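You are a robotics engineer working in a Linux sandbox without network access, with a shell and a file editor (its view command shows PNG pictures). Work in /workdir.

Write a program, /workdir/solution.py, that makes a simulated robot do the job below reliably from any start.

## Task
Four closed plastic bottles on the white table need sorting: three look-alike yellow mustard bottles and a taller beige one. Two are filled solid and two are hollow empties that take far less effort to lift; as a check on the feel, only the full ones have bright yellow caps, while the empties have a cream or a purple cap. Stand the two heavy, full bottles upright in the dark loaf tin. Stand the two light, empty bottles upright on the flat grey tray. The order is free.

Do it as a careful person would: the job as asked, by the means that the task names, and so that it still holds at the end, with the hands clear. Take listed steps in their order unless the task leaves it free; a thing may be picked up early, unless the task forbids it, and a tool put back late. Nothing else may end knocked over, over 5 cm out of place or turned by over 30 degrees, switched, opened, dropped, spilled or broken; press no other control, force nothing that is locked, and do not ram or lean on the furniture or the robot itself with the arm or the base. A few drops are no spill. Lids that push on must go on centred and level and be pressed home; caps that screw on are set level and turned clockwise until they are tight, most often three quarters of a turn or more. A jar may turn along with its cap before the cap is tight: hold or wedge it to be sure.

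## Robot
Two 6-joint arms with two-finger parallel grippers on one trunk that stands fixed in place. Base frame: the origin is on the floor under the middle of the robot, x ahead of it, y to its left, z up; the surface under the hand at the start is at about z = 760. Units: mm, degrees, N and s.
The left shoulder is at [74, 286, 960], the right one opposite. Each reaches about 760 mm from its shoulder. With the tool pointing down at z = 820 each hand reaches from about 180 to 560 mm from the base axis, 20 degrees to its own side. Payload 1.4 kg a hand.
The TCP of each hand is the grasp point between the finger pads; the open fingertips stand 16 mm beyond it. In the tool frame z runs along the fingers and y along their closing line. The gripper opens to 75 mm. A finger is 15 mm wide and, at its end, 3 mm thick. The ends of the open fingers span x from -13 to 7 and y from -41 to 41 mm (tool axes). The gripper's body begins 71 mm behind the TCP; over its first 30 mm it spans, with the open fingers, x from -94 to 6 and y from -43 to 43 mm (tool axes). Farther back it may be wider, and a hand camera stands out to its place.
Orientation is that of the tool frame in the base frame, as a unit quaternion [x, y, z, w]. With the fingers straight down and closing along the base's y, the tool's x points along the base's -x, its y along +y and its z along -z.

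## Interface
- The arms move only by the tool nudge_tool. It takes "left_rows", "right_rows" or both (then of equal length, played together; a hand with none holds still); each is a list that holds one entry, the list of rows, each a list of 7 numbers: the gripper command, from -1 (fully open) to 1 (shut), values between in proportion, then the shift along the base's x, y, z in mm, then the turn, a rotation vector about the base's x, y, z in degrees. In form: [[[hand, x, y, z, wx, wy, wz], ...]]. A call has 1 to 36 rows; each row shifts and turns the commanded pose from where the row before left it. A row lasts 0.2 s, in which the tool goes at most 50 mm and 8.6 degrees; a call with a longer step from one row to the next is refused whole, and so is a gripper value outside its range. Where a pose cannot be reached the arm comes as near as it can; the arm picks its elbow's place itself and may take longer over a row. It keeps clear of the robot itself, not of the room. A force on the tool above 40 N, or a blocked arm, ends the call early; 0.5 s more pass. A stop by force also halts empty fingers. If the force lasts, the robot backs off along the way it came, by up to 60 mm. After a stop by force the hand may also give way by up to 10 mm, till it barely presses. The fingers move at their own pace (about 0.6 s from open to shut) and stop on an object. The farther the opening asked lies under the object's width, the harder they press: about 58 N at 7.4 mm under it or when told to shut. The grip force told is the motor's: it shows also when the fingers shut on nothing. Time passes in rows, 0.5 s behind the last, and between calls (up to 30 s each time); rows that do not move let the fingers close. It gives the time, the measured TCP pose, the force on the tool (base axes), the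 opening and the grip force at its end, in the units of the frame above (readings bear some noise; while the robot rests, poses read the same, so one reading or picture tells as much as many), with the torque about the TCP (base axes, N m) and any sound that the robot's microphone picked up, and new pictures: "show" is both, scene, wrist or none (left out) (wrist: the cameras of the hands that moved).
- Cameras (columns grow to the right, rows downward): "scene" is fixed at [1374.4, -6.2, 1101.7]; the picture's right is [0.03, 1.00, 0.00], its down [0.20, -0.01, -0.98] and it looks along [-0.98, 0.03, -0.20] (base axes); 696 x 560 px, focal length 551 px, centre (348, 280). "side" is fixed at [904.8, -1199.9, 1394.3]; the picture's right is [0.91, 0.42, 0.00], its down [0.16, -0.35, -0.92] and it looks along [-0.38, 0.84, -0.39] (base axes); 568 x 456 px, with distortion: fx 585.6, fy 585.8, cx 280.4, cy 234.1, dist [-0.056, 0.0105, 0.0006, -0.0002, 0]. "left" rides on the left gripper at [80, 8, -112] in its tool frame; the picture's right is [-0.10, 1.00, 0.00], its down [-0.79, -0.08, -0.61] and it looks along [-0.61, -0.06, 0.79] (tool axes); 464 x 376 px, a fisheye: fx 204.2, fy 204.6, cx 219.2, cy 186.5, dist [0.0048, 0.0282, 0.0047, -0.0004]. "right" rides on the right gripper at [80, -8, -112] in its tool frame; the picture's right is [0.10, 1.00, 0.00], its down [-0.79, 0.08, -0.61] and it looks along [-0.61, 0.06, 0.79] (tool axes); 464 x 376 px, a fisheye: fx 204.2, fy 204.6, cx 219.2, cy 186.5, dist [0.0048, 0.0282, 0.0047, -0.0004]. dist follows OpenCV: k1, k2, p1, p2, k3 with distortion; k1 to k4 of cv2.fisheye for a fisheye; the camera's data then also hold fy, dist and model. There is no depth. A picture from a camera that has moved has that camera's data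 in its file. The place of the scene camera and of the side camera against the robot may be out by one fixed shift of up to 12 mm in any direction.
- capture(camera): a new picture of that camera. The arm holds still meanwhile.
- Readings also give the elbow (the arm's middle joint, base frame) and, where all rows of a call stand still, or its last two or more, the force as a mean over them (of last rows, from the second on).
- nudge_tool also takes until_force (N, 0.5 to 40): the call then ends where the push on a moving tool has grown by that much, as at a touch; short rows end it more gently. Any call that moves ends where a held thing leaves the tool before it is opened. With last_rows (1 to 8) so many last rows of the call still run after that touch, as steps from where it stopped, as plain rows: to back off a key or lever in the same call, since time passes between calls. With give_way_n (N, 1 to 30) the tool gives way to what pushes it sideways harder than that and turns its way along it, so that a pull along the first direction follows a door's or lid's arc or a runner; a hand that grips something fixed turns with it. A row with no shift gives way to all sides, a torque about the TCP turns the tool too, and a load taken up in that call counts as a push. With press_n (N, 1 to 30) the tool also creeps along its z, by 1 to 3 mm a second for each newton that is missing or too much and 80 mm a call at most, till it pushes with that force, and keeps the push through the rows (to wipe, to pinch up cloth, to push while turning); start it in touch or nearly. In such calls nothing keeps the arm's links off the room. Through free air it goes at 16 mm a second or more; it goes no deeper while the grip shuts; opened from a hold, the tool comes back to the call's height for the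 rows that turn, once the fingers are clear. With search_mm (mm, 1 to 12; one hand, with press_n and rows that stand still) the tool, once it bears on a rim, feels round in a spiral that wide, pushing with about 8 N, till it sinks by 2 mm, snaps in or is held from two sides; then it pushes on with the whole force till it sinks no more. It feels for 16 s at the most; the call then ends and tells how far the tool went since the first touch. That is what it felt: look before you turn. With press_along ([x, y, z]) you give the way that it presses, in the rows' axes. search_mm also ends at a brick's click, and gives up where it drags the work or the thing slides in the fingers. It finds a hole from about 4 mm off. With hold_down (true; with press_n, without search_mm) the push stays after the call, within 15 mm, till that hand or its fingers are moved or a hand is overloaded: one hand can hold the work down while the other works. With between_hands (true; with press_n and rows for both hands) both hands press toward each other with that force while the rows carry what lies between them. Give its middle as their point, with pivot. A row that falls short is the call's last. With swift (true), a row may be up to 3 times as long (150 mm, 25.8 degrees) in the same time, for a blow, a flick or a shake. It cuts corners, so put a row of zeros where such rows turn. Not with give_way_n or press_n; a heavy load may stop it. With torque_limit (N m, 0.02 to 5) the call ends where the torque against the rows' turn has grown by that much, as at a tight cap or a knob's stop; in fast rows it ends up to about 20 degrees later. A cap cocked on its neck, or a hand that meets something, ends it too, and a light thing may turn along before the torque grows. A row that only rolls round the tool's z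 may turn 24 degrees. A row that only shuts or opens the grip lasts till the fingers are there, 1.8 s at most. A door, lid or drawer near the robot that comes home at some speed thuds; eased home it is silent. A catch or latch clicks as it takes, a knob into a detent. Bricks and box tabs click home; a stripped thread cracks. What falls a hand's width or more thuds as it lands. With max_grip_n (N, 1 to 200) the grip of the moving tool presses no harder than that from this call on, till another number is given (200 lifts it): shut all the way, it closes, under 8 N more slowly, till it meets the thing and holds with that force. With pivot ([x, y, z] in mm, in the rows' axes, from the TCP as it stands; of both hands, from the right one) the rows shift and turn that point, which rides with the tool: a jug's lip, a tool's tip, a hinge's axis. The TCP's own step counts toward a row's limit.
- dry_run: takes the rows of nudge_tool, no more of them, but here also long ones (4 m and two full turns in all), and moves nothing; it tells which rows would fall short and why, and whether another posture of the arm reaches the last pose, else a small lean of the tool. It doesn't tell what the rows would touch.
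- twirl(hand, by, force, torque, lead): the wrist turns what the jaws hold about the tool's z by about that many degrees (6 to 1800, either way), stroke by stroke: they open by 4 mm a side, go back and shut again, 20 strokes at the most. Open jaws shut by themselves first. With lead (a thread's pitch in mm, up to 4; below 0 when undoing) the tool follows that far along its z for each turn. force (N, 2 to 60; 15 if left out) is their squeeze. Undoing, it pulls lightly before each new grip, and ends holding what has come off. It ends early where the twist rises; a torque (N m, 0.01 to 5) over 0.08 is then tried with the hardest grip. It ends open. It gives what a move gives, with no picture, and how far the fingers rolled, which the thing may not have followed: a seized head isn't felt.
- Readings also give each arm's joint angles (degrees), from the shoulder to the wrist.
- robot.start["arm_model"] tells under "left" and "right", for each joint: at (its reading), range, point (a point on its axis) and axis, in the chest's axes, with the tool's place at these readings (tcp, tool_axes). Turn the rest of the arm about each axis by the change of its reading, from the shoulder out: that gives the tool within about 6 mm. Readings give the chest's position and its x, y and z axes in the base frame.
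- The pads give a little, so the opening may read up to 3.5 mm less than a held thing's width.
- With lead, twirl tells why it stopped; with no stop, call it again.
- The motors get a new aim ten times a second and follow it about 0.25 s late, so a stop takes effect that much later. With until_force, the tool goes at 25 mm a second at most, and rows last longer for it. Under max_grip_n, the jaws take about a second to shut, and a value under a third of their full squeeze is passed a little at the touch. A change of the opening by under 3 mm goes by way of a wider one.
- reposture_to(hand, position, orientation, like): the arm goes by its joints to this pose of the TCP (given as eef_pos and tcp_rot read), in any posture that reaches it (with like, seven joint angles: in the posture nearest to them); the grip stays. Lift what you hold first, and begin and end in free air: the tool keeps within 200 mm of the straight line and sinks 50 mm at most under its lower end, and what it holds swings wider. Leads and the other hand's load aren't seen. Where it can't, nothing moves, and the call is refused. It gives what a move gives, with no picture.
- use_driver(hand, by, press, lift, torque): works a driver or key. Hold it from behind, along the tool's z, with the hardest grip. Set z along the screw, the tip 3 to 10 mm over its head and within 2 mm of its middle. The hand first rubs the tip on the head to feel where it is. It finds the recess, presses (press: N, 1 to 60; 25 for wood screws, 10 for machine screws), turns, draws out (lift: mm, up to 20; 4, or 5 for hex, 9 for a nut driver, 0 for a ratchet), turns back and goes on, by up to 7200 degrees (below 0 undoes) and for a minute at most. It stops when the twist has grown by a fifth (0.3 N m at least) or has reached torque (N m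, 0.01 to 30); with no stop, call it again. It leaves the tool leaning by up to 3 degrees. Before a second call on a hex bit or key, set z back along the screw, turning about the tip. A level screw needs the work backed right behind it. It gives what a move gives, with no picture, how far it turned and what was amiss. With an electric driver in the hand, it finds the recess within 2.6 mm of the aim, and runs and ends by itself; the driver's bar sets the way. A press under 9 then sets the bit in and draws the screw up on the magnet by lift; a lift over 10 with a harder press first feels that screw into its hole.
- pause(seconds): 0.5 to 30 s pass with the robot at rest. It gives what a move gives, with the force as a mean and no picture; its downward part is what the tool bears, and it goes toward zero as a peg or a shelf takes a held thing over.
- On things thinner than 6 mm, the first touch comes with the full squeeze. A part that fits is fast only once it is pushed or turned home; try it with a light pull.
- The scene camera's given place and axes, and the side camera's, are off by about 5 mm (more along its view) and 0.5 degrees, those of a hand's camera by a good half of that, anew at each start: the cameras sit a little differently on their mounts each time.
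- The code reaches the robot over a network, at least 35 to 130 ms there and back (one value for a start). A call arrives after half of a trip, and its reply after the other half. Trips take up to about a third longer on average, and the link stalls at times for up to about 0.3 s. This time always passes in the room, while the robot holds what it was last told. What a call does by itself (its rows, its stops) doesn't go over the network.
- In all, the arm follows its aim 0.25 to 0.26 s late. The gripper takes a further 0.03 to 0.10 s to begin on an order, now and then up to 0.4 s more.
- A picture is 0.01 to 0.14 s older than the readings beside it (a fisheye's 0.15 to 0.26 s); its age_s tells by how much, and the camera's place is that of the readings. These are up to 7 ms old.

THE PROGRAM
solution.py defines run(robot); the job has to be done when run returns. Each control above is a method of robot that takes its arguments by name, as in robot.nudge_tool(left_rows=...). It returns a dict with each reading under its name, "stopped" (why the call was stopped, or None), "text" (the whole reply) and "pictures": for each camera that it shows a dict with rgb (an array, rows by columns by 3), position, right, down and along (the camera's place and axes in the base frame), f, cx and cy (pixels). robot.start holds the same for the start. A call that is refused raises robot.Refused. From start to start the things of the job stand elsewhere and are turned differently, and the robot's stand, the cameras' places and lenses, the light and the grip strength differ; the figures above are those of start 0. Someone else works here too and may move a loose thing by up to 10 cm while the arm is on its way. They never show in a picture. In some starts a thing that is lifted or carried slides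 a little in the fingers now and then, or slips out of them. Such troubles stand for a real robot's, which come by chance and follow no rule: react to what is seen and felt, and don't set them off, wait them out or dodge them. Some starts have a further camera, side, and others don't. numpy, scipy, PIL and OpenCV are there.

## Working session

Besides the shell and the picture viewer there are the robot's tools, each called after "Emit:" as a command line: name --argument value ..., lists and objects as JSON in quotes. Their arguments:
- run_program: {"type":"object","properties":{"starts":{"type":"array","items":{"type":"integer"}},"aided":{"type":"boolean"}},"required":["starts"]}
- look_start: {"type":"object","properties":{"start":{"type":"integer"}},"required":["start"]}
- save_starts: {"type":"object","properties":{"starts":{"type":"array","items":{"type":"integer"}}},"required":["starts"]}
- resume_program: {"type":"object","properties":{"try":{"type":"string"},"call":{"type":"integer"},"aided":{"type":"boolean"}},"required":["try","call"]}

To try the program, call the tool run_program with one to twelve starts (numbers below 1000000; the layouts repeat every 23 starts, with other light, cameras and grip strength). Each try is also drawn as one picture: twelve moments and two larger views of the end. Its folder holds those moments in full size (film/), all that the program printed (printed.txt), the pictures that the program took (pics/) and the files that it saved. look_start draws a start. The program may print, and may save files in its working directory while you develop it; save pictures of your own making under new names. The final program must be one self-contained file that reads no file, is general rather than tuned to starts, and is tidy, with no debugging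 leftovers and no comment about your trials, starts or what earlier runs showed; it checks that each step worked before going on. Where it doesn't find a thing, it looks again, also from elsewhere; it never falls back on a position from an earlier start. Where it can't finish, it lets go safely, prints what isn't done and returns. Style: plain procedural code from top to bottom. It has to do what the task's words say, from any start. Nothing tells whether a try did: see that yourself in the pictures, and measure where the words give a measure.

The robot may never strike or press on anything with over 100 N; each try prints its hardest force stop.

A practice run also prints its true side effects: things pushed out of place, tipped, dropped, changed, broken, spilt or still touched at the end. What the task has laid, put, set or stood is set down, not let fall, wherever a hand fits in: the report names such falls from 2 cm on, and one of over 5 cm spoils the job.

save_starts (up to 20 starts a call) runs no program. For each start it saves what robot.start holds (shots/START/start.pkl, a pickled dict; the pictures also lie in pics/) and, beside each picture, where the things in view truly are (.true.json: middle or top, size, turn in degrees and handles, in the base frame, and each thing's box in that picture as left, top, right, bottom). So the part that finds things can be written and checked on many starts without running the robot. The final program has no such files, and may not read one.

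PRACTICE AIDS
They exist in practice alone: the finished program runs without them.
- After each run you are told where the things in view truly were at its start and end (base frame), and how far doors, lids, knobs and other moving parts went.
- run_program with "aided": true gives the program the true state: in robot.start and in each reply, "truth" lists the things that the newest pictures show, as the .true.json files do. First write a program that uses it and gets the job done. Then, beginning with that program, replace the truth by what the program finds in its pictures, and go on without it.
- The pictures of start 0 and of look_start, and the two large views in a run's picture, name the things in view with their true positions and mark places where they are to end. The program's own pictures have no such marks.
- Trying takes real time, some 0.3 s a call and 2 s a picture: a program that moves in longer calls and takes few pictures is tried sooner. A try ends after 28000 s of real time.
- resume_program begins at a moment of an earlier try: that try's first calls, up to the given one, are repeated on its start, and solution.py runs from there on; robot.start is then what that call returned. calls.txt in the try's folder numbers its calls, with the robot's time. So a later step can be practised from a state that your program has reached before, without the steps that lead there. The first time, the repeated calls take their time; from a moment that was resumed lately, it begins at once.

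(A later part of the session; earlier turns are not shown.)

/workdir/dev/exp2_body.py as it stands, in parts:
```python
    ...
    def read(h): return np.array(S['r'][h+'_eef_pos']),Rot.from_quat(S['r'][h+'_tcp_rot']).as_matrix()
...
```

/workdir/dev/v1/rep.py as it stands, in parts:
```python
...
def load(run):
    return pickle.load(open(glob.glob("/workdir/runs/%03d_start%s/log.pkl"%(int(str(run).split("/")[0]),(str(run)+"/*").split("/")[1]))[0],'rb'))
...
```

```bash
cd /workdir/runs && for s in 9 13 15 18 20 21 22 32; do echo "== $s trials $(grep -c TRIALS 011_start$s/debug.txt) looks $(grep -c 'look #' 011_start$s/debug.txt)"; grep -E "RELOCATE|UNSURE|STOP|False$|mount" 011_start$s/debug.txt | cut -c1-220; done
```

```text
== 9 trials 13 looks 44
   mount [-0.9 -1.9 -0.5]
   mount [-2.8  1.4 -1.2]
   look #182 UNSURE tray(619,-242,0.0;86,0.0)417/463 tin(421,436,0.0;104,0.0)41/55 tall(627,-326,4.0;-5,0.0)294/331 mustF(419,487,4.0;104,0.0)46/57 must(711,117,0.0;120,0.0)216/328 mustF(666,345,0.0;164,0.0)126/164
< home_in False
   TRIALS 2 {-1: 638, 5: 650} RELOCATE
   TRIALS 37 {-1: 541, 3: 548, 5: 550, 8: 555} RELOCATE
   look #289 UNSURE tray(619,-242,0.0;86,0.0)388/439 tin(421,435,0.0;104,0.0)51/62 tall(627,-326,4.0;-5,0.0)297/333 mustF(419,487,4.0;104,0.0)22/30 must(714,117,47.9;120,0.6)202/313 mustF(429,386,4.0;-104,0.0)19/20
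== 13 trials 50 looks 61
   mount [-2.  -2.   1.2]
   mount [-1.3  0.1 -3.2]
      #48 t75 r g-1 n3 d[-0.3  0.5  4.6  0.5 -0.1 -0.6] p[498.2, 95.1, 1041.4] F[0.66, 0.08, -2.6] op 74.9 STOP stopped in row 3 (right hand): the arm was blocked; the commanded pose is now the measured one 
< home_in False
   TRIALS 31 {-1: 579, 1: 581, 4: 595, 5: 589} RELOCATE
< home_in False
   TRIALS 31 {-1: 478, 1: 501, 4: 498, 5: 492} RELOCATE
< home_in False
   TRIALS 16 {-1: 571, 4: 581, 5: 586} RELOCATE
< home_in False
   TRIALS 26 {-1: 462, 1: 476, 4: 475, 5: 472} RELOCATE
   TRIALS 21 {-1: 480, 4: 493, 5: 493} RELOCATE
< home_in False
      #333 t725 r g1 n7 d[ 0.  0. 18.  0.  0.  0.] p[499.4, 95.3, 1085.1] F[-0.56, -0.64, -3.41] op 36.1 STOP stopped in row 7 (right hand): the arm was blocked; the commanded pose is now the measured one 
   TRIALS 21 {-1: 495, 4: 505, 5: 513} RELOCATE
< home_in False
   TRIALS 31 {-1: 465, 1: 467, 4: 476, 5: 478} RELOCATE
   TRIALS 21 {-1: 536, 4: 546, 5: 537} RELOCATE
== 15 trials 2 looks 44
   mount [ 6.2 -0.8  1.8]
   mount [ 2.9 -0.3 -3.7]
== 18 trials 14 looks 57
   mount [ 4.3 -0.9 -0. ]
   mount [-1.9  2.4  0.9]
   look #281 UNSURE tray(484,-361,0.0;62,0.0)121/158 tin(422,301,0.0;82,0.0)117/124 tall(499,-448,4.0;64,0.0)102/145 must(779,-53,0.0;62,0.0)197/302 mustF(422,354,4.0;-123,0.0)100/115 mustF(414,253,4.0;96,0.0)116/125
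< home_in False
   look #314 UNSURE tray(484,-361,0.0;61,0.0)118/156 tin(422,301,0.0;82,0.0)114/122 tall(499,-448,4.0;64,0.0)106/143 must(779,-52,0.0;62,0.0)200/296 mustF(422,354,4.0;-122,0.0)101/111 mustF(414,253,4.0;95,0.0)114/120
< home_in False
   look #341 UNSURE tray(484,-362,0.0;62,0.0)122/159 tin(422,301,0.0;82,0.0)114/123 tall(499,-449,4.0;64,0.0)99/143 must(779,-53,0.0;62,0.0)201/299 mustF(422,354,4.0;-122,0.0)99/113 mustF(414,253,4.0;95,0.0)111/119
< home_in False
   look #387 UNSURE tray(484,-361,0.0;62,0.0)129/172 tin(422,301,0.0;82,0.0)115/122 tall(499,-448,4.0;64,0.0)103/130 must(778,-50,35.5;61,0.8)194/284 mustF(422,354,4.0;-122,0.0)97/112 mustF(414,253,4.0;95,0.0)105/115
== 20 trials 2 looks 40
   mount [ 1.2 -0.   0.6]
   mount [0.9 1.4 5.1]
== 21 trials 4 looks 40
   mount [ 0.1  2.3 -4. ]
   mount [ 0.9 -1.  -0.8]
== 22 trials 20 looks 44
   mount [ 1.  -0.3 -0.3]
   mount [ 2.9  0.  -3.5]
   TRIALS 11 {-1: 624, 3: 631, 7: 636} RELOCATE
      #257 t403 l g1 n5 d[-1.7  0.7 29.2  0.2  0.1  0.3] p[558.0, 150.5, 964.9] F[0.02, 0.12, -4.05] op 0.0 STOP stopped in row 5 (left hand): the held thing left the tool; the commanded pose is now the measured one 
< lift False
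      #293 t459 l g1 n30 d[111.4 226.7  58.9  -9.9   1.6  81.7] p[632.3, 308.9, 1068.3] FNone op 0.0 STOP stopped in row 24 (left hand): the held thing left the tool; the commanded pose is now the measured one 
< travel False
   TRIALS 11 {-1: 364, 5: 423} RELOCATE
   look #300 UNSURE tray(643,-247,0.0;175,0.0)210/275 tin(672,425,0.0;88,0.0)174/223 tall(751,-265,4.0;101,0.0)181/215 must(593,-240,4.0;-59,0.0)161/172 mustF(676,478,4.0;122,0.0)149/194 mustF(545,-790,0.0;-172,0.0)6/66
   look #305 UNSURE tray(643,-248,0.0;176,0.0)254/339 tin(672,425,0.0;88,0.0)243/280 tall(750,-264,4.0;101,0.0)225/264 must(593,-239,4.0;-59,0.0)207/220 mustF(676,478,4.0;122,0.0)192/238 mustF(545,-790,0.0;-172,0.0)7/97
   mount [ 0.3  0.  -0.2]
   mount [ 0.6 -0.  -1.1]
   TRIALS 58 {-1: 553, 0: 676, 4: 674, 5: 675, 6: 561, 8: 555, 9: 681} RELOCATE
   mount [-0.1  0.1 -0.1]
   mount [ 0.1 -0.  -0.5]
   TRIALS 43 {-1: 616, 5: 626, 8: 627, 9: 624} RELOCATE
   mount [-0.2 -0.  -0.1]
   mount [ 0.   0.  -0.1]
   TRIALS 24 {-1: 594, 4: 707, 5: 706, 9: 605} RELOCATE
< survey False
== 32 trials 26 looks 43
   mount [2.4 0.  0.1]
   mount [-6.   1.7  1. ]
   look #158 UNSURE tray(616,-251,0.0;85,0.0)172/235 tin(421,432,0.0;103,0.0)42/56 tall(630,-334,4.0;-9,0.0)144/158 mustF(418,485,4.0;103,0.0)31/63 must(712,111,43.1;118,1.3)119/223 mustF(666,341,0.0;165,0.0)54/88
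```

```bash
cd /workdir/runs && grep -vE "TRUTH|^      #" 011_start13/debug.txt | cut -c1-250 | head -90
```

```text
> survey  [2s]
   mount [-2.  -2.   1.2]
   mount [-1.3  0.1 -3.2]
   judge [0.0, 0.0, 0.0, 0.0] [0.63, 0.16, 0.18] [False, False, True, True]
   look #12  tray(448,-197,0.0;102,0.0)596/655 tin(514,580,0.0;139,0.0)171/233 tall(509,78,0.0;76,0.0)356/425 must(665,142,0.0;77,0.0)246/271 mustF(416,160,0.0;106,0.0)287/319 mustF(564,232,0.0;121,0.0)225/275
         left 317/352 news [-10.3   8.9  -1.6   2.8   0.2  -2.3] tool [ 367.5  199.8 1129.7  -11.9    2.4   37.8] 
         left 289/324 news [-11.5   3.9  -0.9   1.3   0.3  -1.9] tool [ 361.2  382.3 1131.8  -16.7    1.7   39.7] 
         right 333/404 news [-19.2 -11.  -16.5  -2.5   9.4   1.7] tool [ 340.7 -224.1 1115.9   10.6   -6.3   24.1] 
         right 286/340 news [-17.2  15.4 -13.4   4.2   7.7   1.4] tool [ 352.3 -363.6 1116.    16.2    6.5   33.9] 
< survey True
> choose_transfer  [55s]
< choose_transfer [right tall(509,78,0.0;76,0.0) [  1.9  -1.6 236.2 -40.    0.   59.2]]
> pick_up  right tall(509,78,0.0;76,0.0) [  1.9  -1.6 236.2 -40.    0.   59.2] [96s]
> travel  right [ 510.8   79.1 1061.2   36.3    0.    59.2] [96s]
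< travel True
> heft  right [111s]
< heft 0.64
> home_in  right tall(509,78,0.0;76,0.0) [  1.9  -1.6 236.2 -40.    0.   59.2] [65 30 0] [113s]
   look #20  tray(448,-198,0.0;102,0.0)292/300 tin(513,580,0.0;139,0.0)126/185 tall(509,78,0.0;76,0.0)244/296 must(664,143,0.0;76,0.0)181/188 mustF(417,160,0.0;106,0.0)153/174 mustF(564,232,0.0;121,0.0)171/203
         right 220/273 news [16.7 -7.  -5.3 -0.9  0.4  0.4] tool [ 528.7   71.  1056.    36.6   -0.4   58.4] 
         left 287/321 news [ 1.1  0.8 -0.3 -0.   0.  -0.1] tool [ 362.7  383.2 1132.3  -16.8    1.7   39.9] 
   look #26  tray(448,-198,0.0;102,0.0)291/300 tin(513,580,0.0;139,0.0)134/186 tall(510,78,0.0;76,0.0)277/313 must(665,143,0.0;76,0.0)173/182 mustF(417,161,0.0;107,0.0)174/194 mustF(564,232,0.0;121,0.0)195/222
         right 307/339 news [ 0.8  0.5 -1.2 -0.1  0.1  0.2] tool [ 511.7   79.8 1026.2   36.2   -0.2   59.5] 
   look #33  tray(448,-198,0.0;102,0.0)292/300 tin(513,580,0.0;139,0.0)132/187 tall(510,77,0.0;75,0.0)255/313 must(664,143,0.0;76,0.0)160/175 mustF(418,160,0.0;106,0.0)191/213 mustF(564,232,0.0;121,0.0)198/227
         right 314/380 news [ 0.8  1.9  0.   0.1 -0.   0.1] tool [512.6  81.7 997.8  36.7   0.3  59.5] 
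   look #39  tray(448,-198,0.0;102,0.0)292/300 tin(513,580,0.0;139,0.0)132/187 tall(509,78,0.0;74,0.0)250/312 must(664,143,0.0;75,0.0)159/171 mustF(417,160,0.0;106,0.0)189/212 mustF(564,232,0.0;121,0.0)192/225
         right 301/379 news [ 1.4 -0.6 -0.2 -0.1 -0.  -0. ] tool [515.   78.5 996.8  34.5   0.2  59.4] 
   TRIALS 6 {-1: 662, 1: 666} 
   look #47  tray(448,-198,0.0;102,0.0)294/301 tin(513,580,0.0;139,0.0)122/182 tall(509,77,0.0;73,0.0)263/311 must(664,143,0.0;74,0.0)151/164 mustF(418,160,0.0;106,0.0)192/211 mustF(564,232,0.0;121,0.0)198/226
         right 313/377 news [ 0.3 -0.1 -1.1 -0.  -0.   0. ] tool [511.5  78.1 991.7  33.8  -0.2  58.8] 
< home_in False
> let_go  right [158s]
   look #55  tray(448,-198,0.0;102,0.0)293/301 tin(514,579,0.0;140,0.0)134/189 tall(510,78,0.0;75,0.0)255/292 must(664,143,0.0;74,0.0)155/167 mustF(418,160,0.0;106,0.0)150/166 mustF(565,232,0.0;120,0.0)189/220
         right 226/262 news [-0.6 -0.7  0.6  0.1  0.  -0. ] tool [ 510.8   77.4 1064.8   33.4    0.4   58.9] 
> choose_transfer  [168s]
< choose_transfer [left mustF(565,232,0.0;120,0.0) [   0.9    0.8  167.2 -137.9    0.    49.3]]
> travel  right [ 370. -380. 1130.   15.    0.   40.] [188s]
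< travel True
> pick_up  left mustF(565,232,0.0;120,0.0) [   0.9    0.8  167.2 -137.9    0.    49.3] [197s]
> travel  left [563.6 232.4 992.2 -17.7   0.   49.3] [198s]
< travel True
> heft  left [203s]
< heft -0.23
> home_in  left mustF(565,232,0.0;120,0.0) [   0.9    0.8  167.2 -137.9    0.    49.3] [65 30 0] [205s]
   TRIALS 6 {-1: 612, 1: 615} 
   look #64  tray(448,-198,0.0;102,0.0)323/344 tin(513,579,0.0;139,0.0)67/120 tall(511,78,0.0;74,0.0)287/328 must(665,143,0.0;74,0.0)194/209 mustF(416,160,0.0;107,0.0)108/115 mustF(564,232,0.0;121,0.0)158/196
         right 268/311 news [-1.4  4.6 -1.2  0.1  0.3 -0.1] tool [ 368.1 -374.8 1133.    15.1    0.    40.1] 
         left 213/256 news [ 1.2 -0.5 -2.4  0.1  0.2 -0. ] tool [564.  231.6 988.9 -17.8   0.1  49.2] 
   TRIALS 6 {-1: 623, 1: 622} 
   look #72  tray(447,-198,0.0;102,0.0)322/341 tin(512,580,0.0;139,0.0)66/115 tall(511,78,0.0;74,0.0)303/346 must(665,143,0.0;74,0.0)196/212 mustF(416,160,0.0;107,0.0)96/105 mustF(564,233,0.0;121,0.0)179/229
         left 251/306 news [ 0.4 -1.5  0.1  0.1  0.1 -0.1] tool [561.5 231.9 955.4 -17.3  -0.   48.8] 
   TRIALS 6 {-1: 607, 1: 608} 
   look #78  tray(448,-197,0.0;102,0.0)320/341 tin(512,580,0.0;140,0.0)62/111 tall(512,78,0.0;74,0.0)304/354 must(665,143,0.0;74,0.0)185/207 mustF(416,160,0.0;107,0.0)86/97 mustF(564,233,0.0;121,0.0)191/243
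         left 260/337 news [-0.  -0.9 -0.   0.1  0.1 -0. ] tool [563.2 232.2 927.4 -17.4  -0.   49.4] 
< home_in True
> lift  left [251s]
< lift True
> heft  left [256s]
< heft 4.95
   judge [0.0, 0.0, 0.0, 5.2] [0.63, 0.19, 0.2] [False, False, True, True]
> deliver  left [258s]
   TRIALS 6 {-1: 618, 1: 620} 
   look #90  tray(448,-197,0.0;102,0.0)317/341 tin(513,580,0.0;139,0.0)66/115 tall(511,78,0.0;74,0.0)299/345 must(665,143,0.0;75,0.0)191/211 mustF(417,160,0.0;107,0.0)100/108 mustF(562,234,31.8;121,0.4)181/219
         left 253/312 news [-0.3  0.6 -1.2  0.3  0.2  0.1] tool [560.9 232.7 958.9 -17.3   0.3  49.2] slide [ 0.3 -0.2 -0.1 -0.   0.1  0.2]
> plan_spot  left tin(513,580,0.0;139,0.0) [269s]
< plan_spot [[ -52.9    0.     4.    31.8    0.  -180. ] 0.37]
> travel  left [ 551.8  544.5 1023.1   33.3   -0.1   49.4] [270s]
< travel True
> home_in  left tin(513,580,0.0;139,0.0) [ -52.9    0.     4.    31.8    0.  -180. ] [92 80 40 12] [283s]
   look #96  tray(448,-197,0.0;102,0.0)325/341 tin(513,580,0.0;140,0.0)96/128 tall(511,78,0.0;73,0.0)199/210 must(665,143,0.0;75,0.0)161/169 mustF(417,161,0.0;107,0.0)132/136 mustF(555,543,95.5;171,0.5)228/322
         left 135/201 news [ 1.1 -0.4  0.1 -0.2 -0.  -0. ] tool [ 553.9  544.3 1023.    33.4   -0.6   49.1] slide [ 0.3 -0.   0.3  0.6  0.   0.6]
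   look #104  tray(448,-197,0.0;102,0.0)321/341 tin(514,579,0.0;139,0.0)96/133 tall(511,77,0.0;73,0.0)197/210 must(665,142,0.0;75,0.0)160/169 mustF(417,160,0.0;107,0.0)130/136 mustF(554,547,81.3;171,0.2)227/315
         left 141/200 news [-0.2  1.1 -0.7 -0.1  0.   0.1] tool [ 551.5  545.9 1008.9   34.4   -0.3   49.5] slide [-0.3  0.1  0.5  0.4 -0.1  0.4]
   TRIALS 2 {-1: 594, 5: 597} 
   look #112  tray(448,-197,0.0;102,0.0)312/341 tin(513,580,0.0;140,0.0)122/162 tall(511,77,0.0;72,0.0)196/213 must(665,142,0.0;75,0.0)161/170 mustF(417,160,0.0;107,0.0)132/137 mustF(554,544,43.9;171,0.1)196/289
         left 144/208 news [ 0.2 -0.2 -0.2  0.1 -0.   0.1] tool [553.  543.9 971.8  34.6  -0.3  49.4] slide [ 0.5  0.1 -0.2  0.1  0.1  0.1]
   look #118  tray(448,-197,0.0;102,0.0)319/341 tin(513,580,0.0;140,0.0)127/169 tall(511,77,0.0;72,0.0)195/212 must(665,142,0.0;75,0.0)162/171 mustF(417,160,0.0;107,0.0)132/137 mustF(555,546,14.4;172,0.4)181/263
         left 156/210 news [-0.1 -0.4  0.   0.1  0.   0.1] tool [552.6 544.8 942.4  35.3  -0.1  49.9] slide [ 0.1  0.1 -0.   0.   0.1  0.1]
< home_in True
> set_down  left [319s]
   look #125  tray(448,-197,0.0;102,0.0)321/341 tin(511,581,0.0;140,0.0)125/170 tall(511,77,0.0;72,0.0)194/212 must(665,143,0.0;75,0.0)161/170 mustF(417,160,0.0;107,0.0)133/138 mustF(551,546,2.5;172,0.7)179/256
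         left 154/211 news [ 0.7 -0.7  1.5  0.1 -0.  -0. ] tool [551.4 543.7 930.4  35.3  -0.2  49.4] slide [ 0.   1.7 -0.1 -0.3 -0.   0.5]
< set_down True
> let_go  left [329s]
   TRIALS 6 {-1: 575, 5: 582} 
   look #132  tray(448,-197,0.0;102,0.0)322/341 tin(512,580,0.0;140,0.0)114/154 tall(511,77,0.0;72,0.0)194/212 must(665,143,0.0;75,0.0)159/168 mustF(417,160,0.0;107,0.0)133/137 mustF(552,545,4.0;172,0.0)143/212
         left 107/129 news [ 0.   0.5 -0.3 -0.1 -0.1 -0. ] tool [ 552.2  543.6 1000.4   35.3   -0.5   49.2] 
> choose_transfer  [343s]
< choose_transfer [left mustF(417,160,0.0;107,0.0) [   0.8    0.6  167.4 -141.8    0.    48.2]]
> pick_up  left mustF(417,160,0.0;107,0.0) [   0.8    0.6  167.4 -141.8    0.    48.2] [357s]
```

```bash
cd /workdir/runs && grep -E "^      #(1[3-9]|[234][0-9]|5[0-2]) |^      #3(2|3|4)[0-9] " 011_start13/debug.txt | cut -c1-200; cd ../dev; python3 - <<'EOF'
exec(open('rep.py').read().split("if __name__")[0])
L=load('11/13')
for n in (48,333): print(L[1][n-1][2]['text']);print()
EOF
grep -vE "TRUTH|^      #" ../runs/011_start13/debug.txt | cut -c1-200 | awk '/choose_transfer  /{c++} c>=3' | grep -B1 -A4 RELOCATE | head -70
```

```text
      #13 t42 r g-1 n20 d[147.4 467.8 -26.9  10.6 -27.3  18.5] p[516.4, 85.4, 1110.3] F[-5.04, -5.26, -3.25] op 74.9  
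      #14 t44 r g-1 n7 d[ 0.  0. 18.  0.  0.  0.] p[516.3, 85.0, 1127.0] F[-5.06, -5.43, -3.62] op 74.9  
      #15 t46 r g-1 n7 d[  0.   0. -18.   0.   0.   0.] p[517.4, 86.4, 1103.1] F[2.98, 2.5, 2.35] op 74.9  
      #16 t47 r g-1 n3 d[-0.5  2.4 -0.6 -0.1 -0.4 -0. ] p[518.1, 87.6, 1102.6] F[2.43, 1.36, 1.52] op 74.9  
      #21 t50 r g-1 n6 d[-17.4   8.8 -29.9   1.1  -0.1  -0.5] p[502.1, 99.4, 1064.4] F[6.05, 4.81, 2.01] op 74.9  
      #22 t51 r g-1 n3 d[-1.4 -3.   8.3  1.3 -0.5 -0.1] p[500.1, 96.5, 1074.0] F[4.68, 4.66, 1.93] op 74.9  
      #27 t54 r g-1 n6 d[  1.3   0.1 -30.   -0.1   0.3   0.3] p[499.7, 96.1, 1049.2] F[3.32, 3.43, 1.29] op 74.9  
      #28 t56 r g-1 n3 d[ 1.7  0.5 -5.2 -0.3  0.5  0.3] p[499.4, 96.2, 1048.5] F[-1.14, -0.06, 0.38] op 74.9  
      #29 t57 r g-1 n3 d[ 2.   0.4 -4.5 -0.6  0.3 -0.2] p[501.1, 97.2, 1045.7] F[-4.06, -3.62, -1.87] op 74.9  
      #34 t60 r g-1 n4 d[-0.4 -2.7 -1.9 -0.2  0.4 -2. ] p[502.3, 94.8, 1045.4] F[-1.09, -1.25, -0.65] op 74.9  
      #35 t61 r g-1 n3 d[-1.6 -0.3 -1.6  0.1  0.3 -0. ] p[502.1, 94.8, 1044.7] F[2.08, 1.75, 1.8] op 74.9  
      #40 t64 r g-1 n3 d[-3.7  0.7 -0.8 -0.1  0.2 -0.5] p[500.3, 94.3, 1039.9] F[2.96, 1.52, 1.09] op 74.9  
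      #41 t65 r g-1 n3 d[-1.9  1.2  4.   0.3 -0.5 -0.4] p[498.4, 96.0, 1040.5] F[3.12, 2.35, 0.35] op 74.9  
      #42 t66 r g-1 n3 d[-0.  -0.5  3.4  0.3 -0.3 -0.1] p[498.2, 95.2, 1038.6] F[3.41, 2.37, 0.31] op 74.9  
      #43 t67 r g-1 n3 d[ 0.2  0.3  5.3  0.5 -0.4  0.4] p[498.5, 95.0, 1040.4] F[0.86, 0.83, -1.83] op 74.9  
      #48 t75 r g-1 n3 d[-0.3  0.5  4.6  0.5 -0.1 -0.6] p[498.2, 95.1, 1041.4] F[0.66, 0.08, -2.6] op 74.9 STOP stopped in row 3 (right hand): the arm was blocked; the commanded pose is now the measur
      #49 t77 r g-1 n5 d[0. 0. 0. 0. 0. 0.] p[498.2, 95.1, 1041.4] F[-0.18, -0.53, -0.31] op 74.9  
      #50 t79 r g-1 n9 d[-1.5 -1.6 69.9 -0.   0.  -0. ] p[496.9, 93.7, 1107.7] F[-2.18, -2.71, -3.0] op 74.9  
      #51 t80 r g-1 n3 d[-0.2 -0.2  3.6  0.1 -0.1  0.1] p[496.8, 93.3, 1112.8] F[-2.79, -2.87, -3.41] op 74.9  
      #323 t705 r g-1 n3 d[-3.2  2.6 -2.4  0.1  0.8 -0.6] p[499.5, 96.1, 1043.0] F[-2.83, -3.19, 0.07] op 74.9  
      #328 t717 r g1 n5 d[0. 0. 0. 0. 0. 0.] p[499.4, 96.0, 1040.9] F[-1.93, -2.56, 0.37] op 36.1  
      #329 t719 r g1 n6 d[ 1.8  1.6  9.7  1.1 -1.2 -0. ] p[499.5, 95.9, 1041.7] F[-2.09, -2.18, -0.48] op 36.1  
      #330 t720 r g1 n5 d[-0.8 -0.6 29.2  0.1  0.  -0.1] p[499.6, 95.0, 1060.4] F[-1.76, -2.07, -3.85] op 36.1  
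      #331 t722 r g1 n4 d[-0.7  0.4 10.6  0.6 -0.6 -0.1] p[499.6, 96.5, 1066.3] F[-0.92, -1.91, -3.85] op 36.1  
      #332 t723 r g1 n3 d[-0.7 -1.   4.6  0.2 -0.4  0.3] p[499.4, 96.4, 1069.4] F[4.19, 3.51, -0.49] op 36.1  
      #333 t725 r g1 n7 d[ 0.  0. 18.  0.  0.  0.] p[499.4, 95.3, 1085.1] F[-0.56, -0.64, -3.41] op 36.1 STOP stopped in row 7 (right hand): the arm was blocked; the commanded pose is now the measured
      #338 t745 r g1 n27 d[ -12.4 -365.7  -11.     6.4    4.2  -65.5] p[487.1, -266.1, 1071.6] F[1.58, 1.22, -0.16] op 36.1  
      #339 t746 r g1 n3 d[-0.8 -3.1  5.7 -0.1 -1.  -0.8] p[486.2, -269.2, 1074.1] F[4.16, 2.23, 0.93] op 36.1  
      #340 t748 r g1 n3 d[ 0.2  0.1  3.2 -0.1 -0.5 -0.2] p[486.4, -270.1, 1075.9] F[3.0, 1.08, -0.32] op 36.1  
      #345 t758 r g1 n5 d[ -2.3  -3.6 -25.5  -0.8  -0.2   1.2] p[483.5, -274.6, 1053.5] F[4.3, 2.35, 1.67] op 36.1  
      #346 t760 r g1 n3 d[ 0.4  0.8 -3.1 -0.1  0.5  1. ] p[484.2, -273.6, 1051.9] F[0.74, 1.39, -0.62] op 36.1  
time: 75.2
left_eef_pos: [373.4, 378.5, 1133.9]
left_tcp_rot: [0.122, 0.93, -0.04, 0.345]
left_contact_force: [0.5, 0.6, 0.3]
left_mean force: [-0.83, -1.13, -1.05]
left_torque: [0.01, -0.01, -0.02]
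left_opening: 74.9
left_finger_force: 0.1
left_joint angles: [-21.8, -4.6, 0.0, 78.2, 71.6, 67.6, -29.6]
left_elbow: [58.2, 299.7, 1223.5]
right_eef_pos: [498.2, 95.1, 1041.4]
right_tcp_rot: [-0.206, 0.794, 0.176, 0.544]
right_contact_force: [0.3, -0.3, -0.1]
right_mean force: [0.66, 0.08, -2.6]
right_torque: [0.0, 0.02, 0.03]
right_opening: 74.9
right_finger_force: 0.1
right_joint angles: [44.7, 25.1, 0.0, 86.1, -0.5, 101.6, 7.7]
right_elbow: [153.9, -208.7, 1199.2]
right joints allow a turn about the tool's z of: [110.0, -120.0]
chest position: [-0.0, -0.1, 959.9]
chest axes: [[1.0, 0.0, 0.0], [0.0, 1.0, 0.0], [0.0, 0.0, 1.0]]
stops so far: 1
stopped in row 3 (right hand): the arm was blocked; the commanded pose is now the measured one

time: 725.2
left_eef_pos: [378.6, 371.0, 1146.4]
left_tcp_rot: [0.105, 0.927, -0.045, 0.356]
left_contact_force: [1.0, -0.1, 1.0]
left_mean force: [-0.74, -0.72, -1.0]
left_torque: [0.05, 0.03, 0.0]
left_opening: 74.7
left_finger_force: 0.0
left_joint angles: [-20.4, -4.1, 0.0, 75.5, 71.8, 68.0, -26.0]
left_elbow: [61.3, 298.9, 1222.6]
right_eef_pos: [499.4, 95.3, 1085.1]
right_tcp_rot: [-0.272, 0.775, 0.198, 0.534]
right_contact_force: [-1.0, 0.9, 0.2]
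right_mean force: [-0.56, -0.64, -3.41]
right_torque: [0.03, -0.02, 0.0]
right_opening: 36.1
right_finger_force: 50.6
right_joint angles: [42.6, 24.5, 0.0, 77.0, 9.0, 92.6, 2.0]
right_elbow: [154.8, -213.1, 1199.6]
right joints allow a turn about the tool's z of: [110.0, -120.0]
chest position: [-0.0, -0.1, 959.9]
chest axes: [[1.0, 0.0, 0.0], [0.0, 1.0, 0.0], [0.0, 0.0, 1.0]]
stops so far: 2
stopped in row 7 (right hand): the arm was blocked; the commanded pose is now the measured one

         right 188/247 news [-0.6 -0.6  0.9 -0.2 -0.1  0.2] tool [ 512.1   78.6 1063.1   36.1   -0.1   59.4] 
   TRIALS 31 {-1: 579, 1: 581, 4: 595, 5: 589} RELOCATE
   look #227  tray(449,-198,0.0;102,0.0)292/299 tin(513,579,0.0;140,0.0)105/161 tall(512,77,0.0;76,0.0)286/327 must(665,143,0.0;75,0.0)255/273 mustF(466,601,4.0;139,0.0)93/142 mustF(554,545,4.0;-9,0.0
         right 233/287 news [-0.5  0.7 -0.2  0.2 -0.   0. ] tool [ 511.6   79.5 1026.1   39.8    0.5   59.6] 
< home_in False
> let_go  right [796s]
--
         left 110/145 news [ 1.9  0.4 -0.6  0.2  0.1 -0.2] tool [663.7 146.1 983.9 -47.8   0.   80.3] 
   TRIALS 31 {-1: 478, 1: 501, 4: 498, 5: 492} RELOCATE
   look #248  tray(448,-197,0.0;102,0.0)341/364 tin(512,579,0.0;140,0.0)76/115 tall(512,77,0.0;73,0.0)191/221 must(665,143,0.0;74,0.0)286/332 mustF(466,601,4.0;139,0.0)39/89 mustF(553,544,4.0;171,0.0)
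         left 156/202 news [-0.3 -0.3  0.  -0.1 -0.1 -0.2] tool [662.8 144.3 951.4 -48.1  -0.   80.9] 
< home_in False
> let_go  left [897s]
--
> home_in  right tall(512,77,0.0;72,0.0) [  2.1  -1.2 236.1 -29.5   0.   59.5] [65 30 0] [937s]
   TRIALS 16 {-1: 571, 4: 581, 5: 586} RELOCATE
   look #266  tray(449,-197,0.0;102,0.0)292/299 tin(513,579,0.0;140,0.0)113/165 tall(512,78,0.0;76,0.0)273/312 must(664,143,0.0;74,0.0)250/266 mustF(466,601,4.0;139,0.0)91/142 mustF(554,545,4.0;-9,0.0
         right 199/248 news [ 0.6 -1.7  0.7  0.2 -0.  -0. ] tool [ 514.5   77.5 1061.3   42.8    0.1   59.3] 
         left 288/320 news [ 0.4 -0.7  0.6 -0.  -0.2 -0.1] tool [ 369.4  376.2 1141.8  -15.8    0.6   41.1] 
< home_in False
--
> home_in  left must(664,143,0.0;74,0.0) [   1.7    2.7  161.3 -121.2    0.    79.6] [65 30 0] [991s]
   TRIALS 26 {-1: 462, 1: 476, 4: 475, 5: 472} RELOCATE
   look #285  tray(448,-197,0.0;102,0.0)332/364 tin(512,579,0.0;140,0.0)82/115 tall(511,78,0.0;76,0.0)166/199 must(665,143,0.0;74,0.0)276/313 mustF(466,601,4.0;139,0.0)42/91 mustF(553,546,4.0;-9,0.0)3
         left 102/138 news [ 0.9 -0.3  0.1 -0.   0.1 -0. ] tool [663.3 144.7 983.9 -47.   -0.3  79.3] 
   TRIALS 21 {-1: 480, 4: 493, 5: 493} RELOCATE
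   look #291  tray(448,-197,0.0;102,0.0)340/368 tin(512,580,0.0;140,0.0)80/115 tall(513,78,0.0;74,0.0)187/215 must(665,143,0.0;74,0.0)283/335 mustF(466,601,4.0;139,0.0)42/88 mustF(553,546,4.0;180,0.0)
         left 152/200 news [-0.6 -0.7  0.3  0.  -0.1 -0.2] tool [662.9 143.9 950.2 -47.1   0.2  80. ] 
< home_in False
> let_go  left [1053s]
--
         left 116/133 news [ 0.2 -0.7  0.1 -0.1 -0.  -0. ] tool [663.2 141.7 954.4 -15.4  -0.2  63.2] 
   TRIALS 21 {-1: 495, 4: 505, 5: 513} RELOCATE
   look #383  tray(448,-197,0.0;102,0.0)282/307 tin(512,579,0.0;140,0.0)81/117 tall(489,-276,4.0;10,0.0)242/272 must(665,142,0.0;75,0.0)310/351 mustF(466,601,4.0;139,0.0)44/90 mustF(554,546,4.0;-9,0.0
         left 128/162 news [ 0.1 -1.1  0.1  0.1 -0.1 -0. ] tool [661.5 141.9 925.7 -15.6   0.2  63.5] 
< home_in False
> let_go  left [1344s]
--
> home_in  left tray(449,-197,0.0;102,0.0) [  66.2    3.4    4.   -87.4    0.  -180. ] [42 12] [1479s]
   TRIALS 31 {-1: 465, 1: 467, 4: 476, 5: 478} RELOCATE
   look #426  tray(449,-197,0.0;102,0.0)298/332 tin(513,579,0.0;140,0.0)67/111 tall(488,-276,4.0;9,0.0)242/280 must(431,-133,45.9;15,0.4)277/337 mustF(467,600,4.0;139,0.0)42/89 mustF(553,545,4.0;-16,0
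         right 224/279 news [ 0.8  0.2 -0.6  0.  -0.   0.1] tool [ 368.1 -378.  1137.    13.7   -0.2   41. ] 
         left 185/227 news [-1.   0.4 -1.   0.1 -0.1  0.2] tool [ 430.1 -131.8  969.7  -72.5    0.1   60.8] slide [-0.1  0.  -0.4  0.   0.   0.1]
   TRIALS 11 {-1: 489, 4: 493, 5: 491} 
--
< travel True
   TRIALS 21 {-1: 536, 4: 546, 5: 537} RELOCATE
   look #452  tray(449,-197,0.0;102,0.0)291/320 tin(513,579,0.0;140,0.0)114/153 tall(489,-276,4.0;9,0.0)273/311 must(434,-135,4.0;14,0.0)228/273 mustF(467,601,4.0;138,0.0)81/133 mustF(554,545,4.0;-12,
         left 245/283 news [-0.6  1.3  1.1 -0.1  0.   0. ] tool [ 365.4  382.8 1139.1  -14.9    0.1   40.7] 
> choose_transfer  [1609s]
real time 1609.4251036643982
```

```bash
cd /workdir/dev && grep -A3 "look #281" ../runs/011_start18/debug.txt | cut -c1-220; grep -A3 "look #182" ../runs/011_start9/debug.txt | cut -c1-220; python3 rep.py 11/13 248 && cp ../view/a.png ../view/b.png && python3 rep.py 11/18 281
```

```text
   look #281 UNSURE tray(484,-361,0.0;62,0.0)121/158 tin(422,301,0.0;82,0.0)117/124 tall(499,-448,4.0;64,0.0)102/145 must(779,-53,0.0;62,0.0)197/302 mustF(422,354,4.0;-123,0.0)100/115 mustF(414,253,4.0;96,0.0)116/125
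         right 68/164 news [ 0.1  0.1  0.2  0.   0.  -0.1] tool [777.1 -54.2 917.6  20.7   0.   88.2] 
         TRUTH clean([502,-443,885],-117,0) honey([782,-47,840],-117,0) loaf([425,305,795],82,0) mild([425,358,844],-127,0) musta([418,257,844],97,0) objec([488,-355,771],-118,0)
< home_in False
   look #182 UNSURE tray(619,-242,0.0;86,0.0)417/463 tin(421,436,0.0;104,0.0)41/55 tall(627,-326,4.0;-5,0.0)294/331 mustF(419,487,4.0;104,0.0)46/57 must(711,117,0.0;120,0.0)216/328 mustF(666,345,0.0;164,0.0)126/164
         left 85/185 news [-0.4 -0.1  0.9  0.1  0.1 -0. ] tool [706.4 118.8 919.5 -14.    0.1  74.1] 
         TRUTH clean([622,-329,885],176,0) honey([706,115,840],-63,0) loaf([417,435,795],-76,0) mild([415,487,844],-74,0) musta([661,344,840],-16,0) objec([613,-245,771],-95,0)
< home_in False
```

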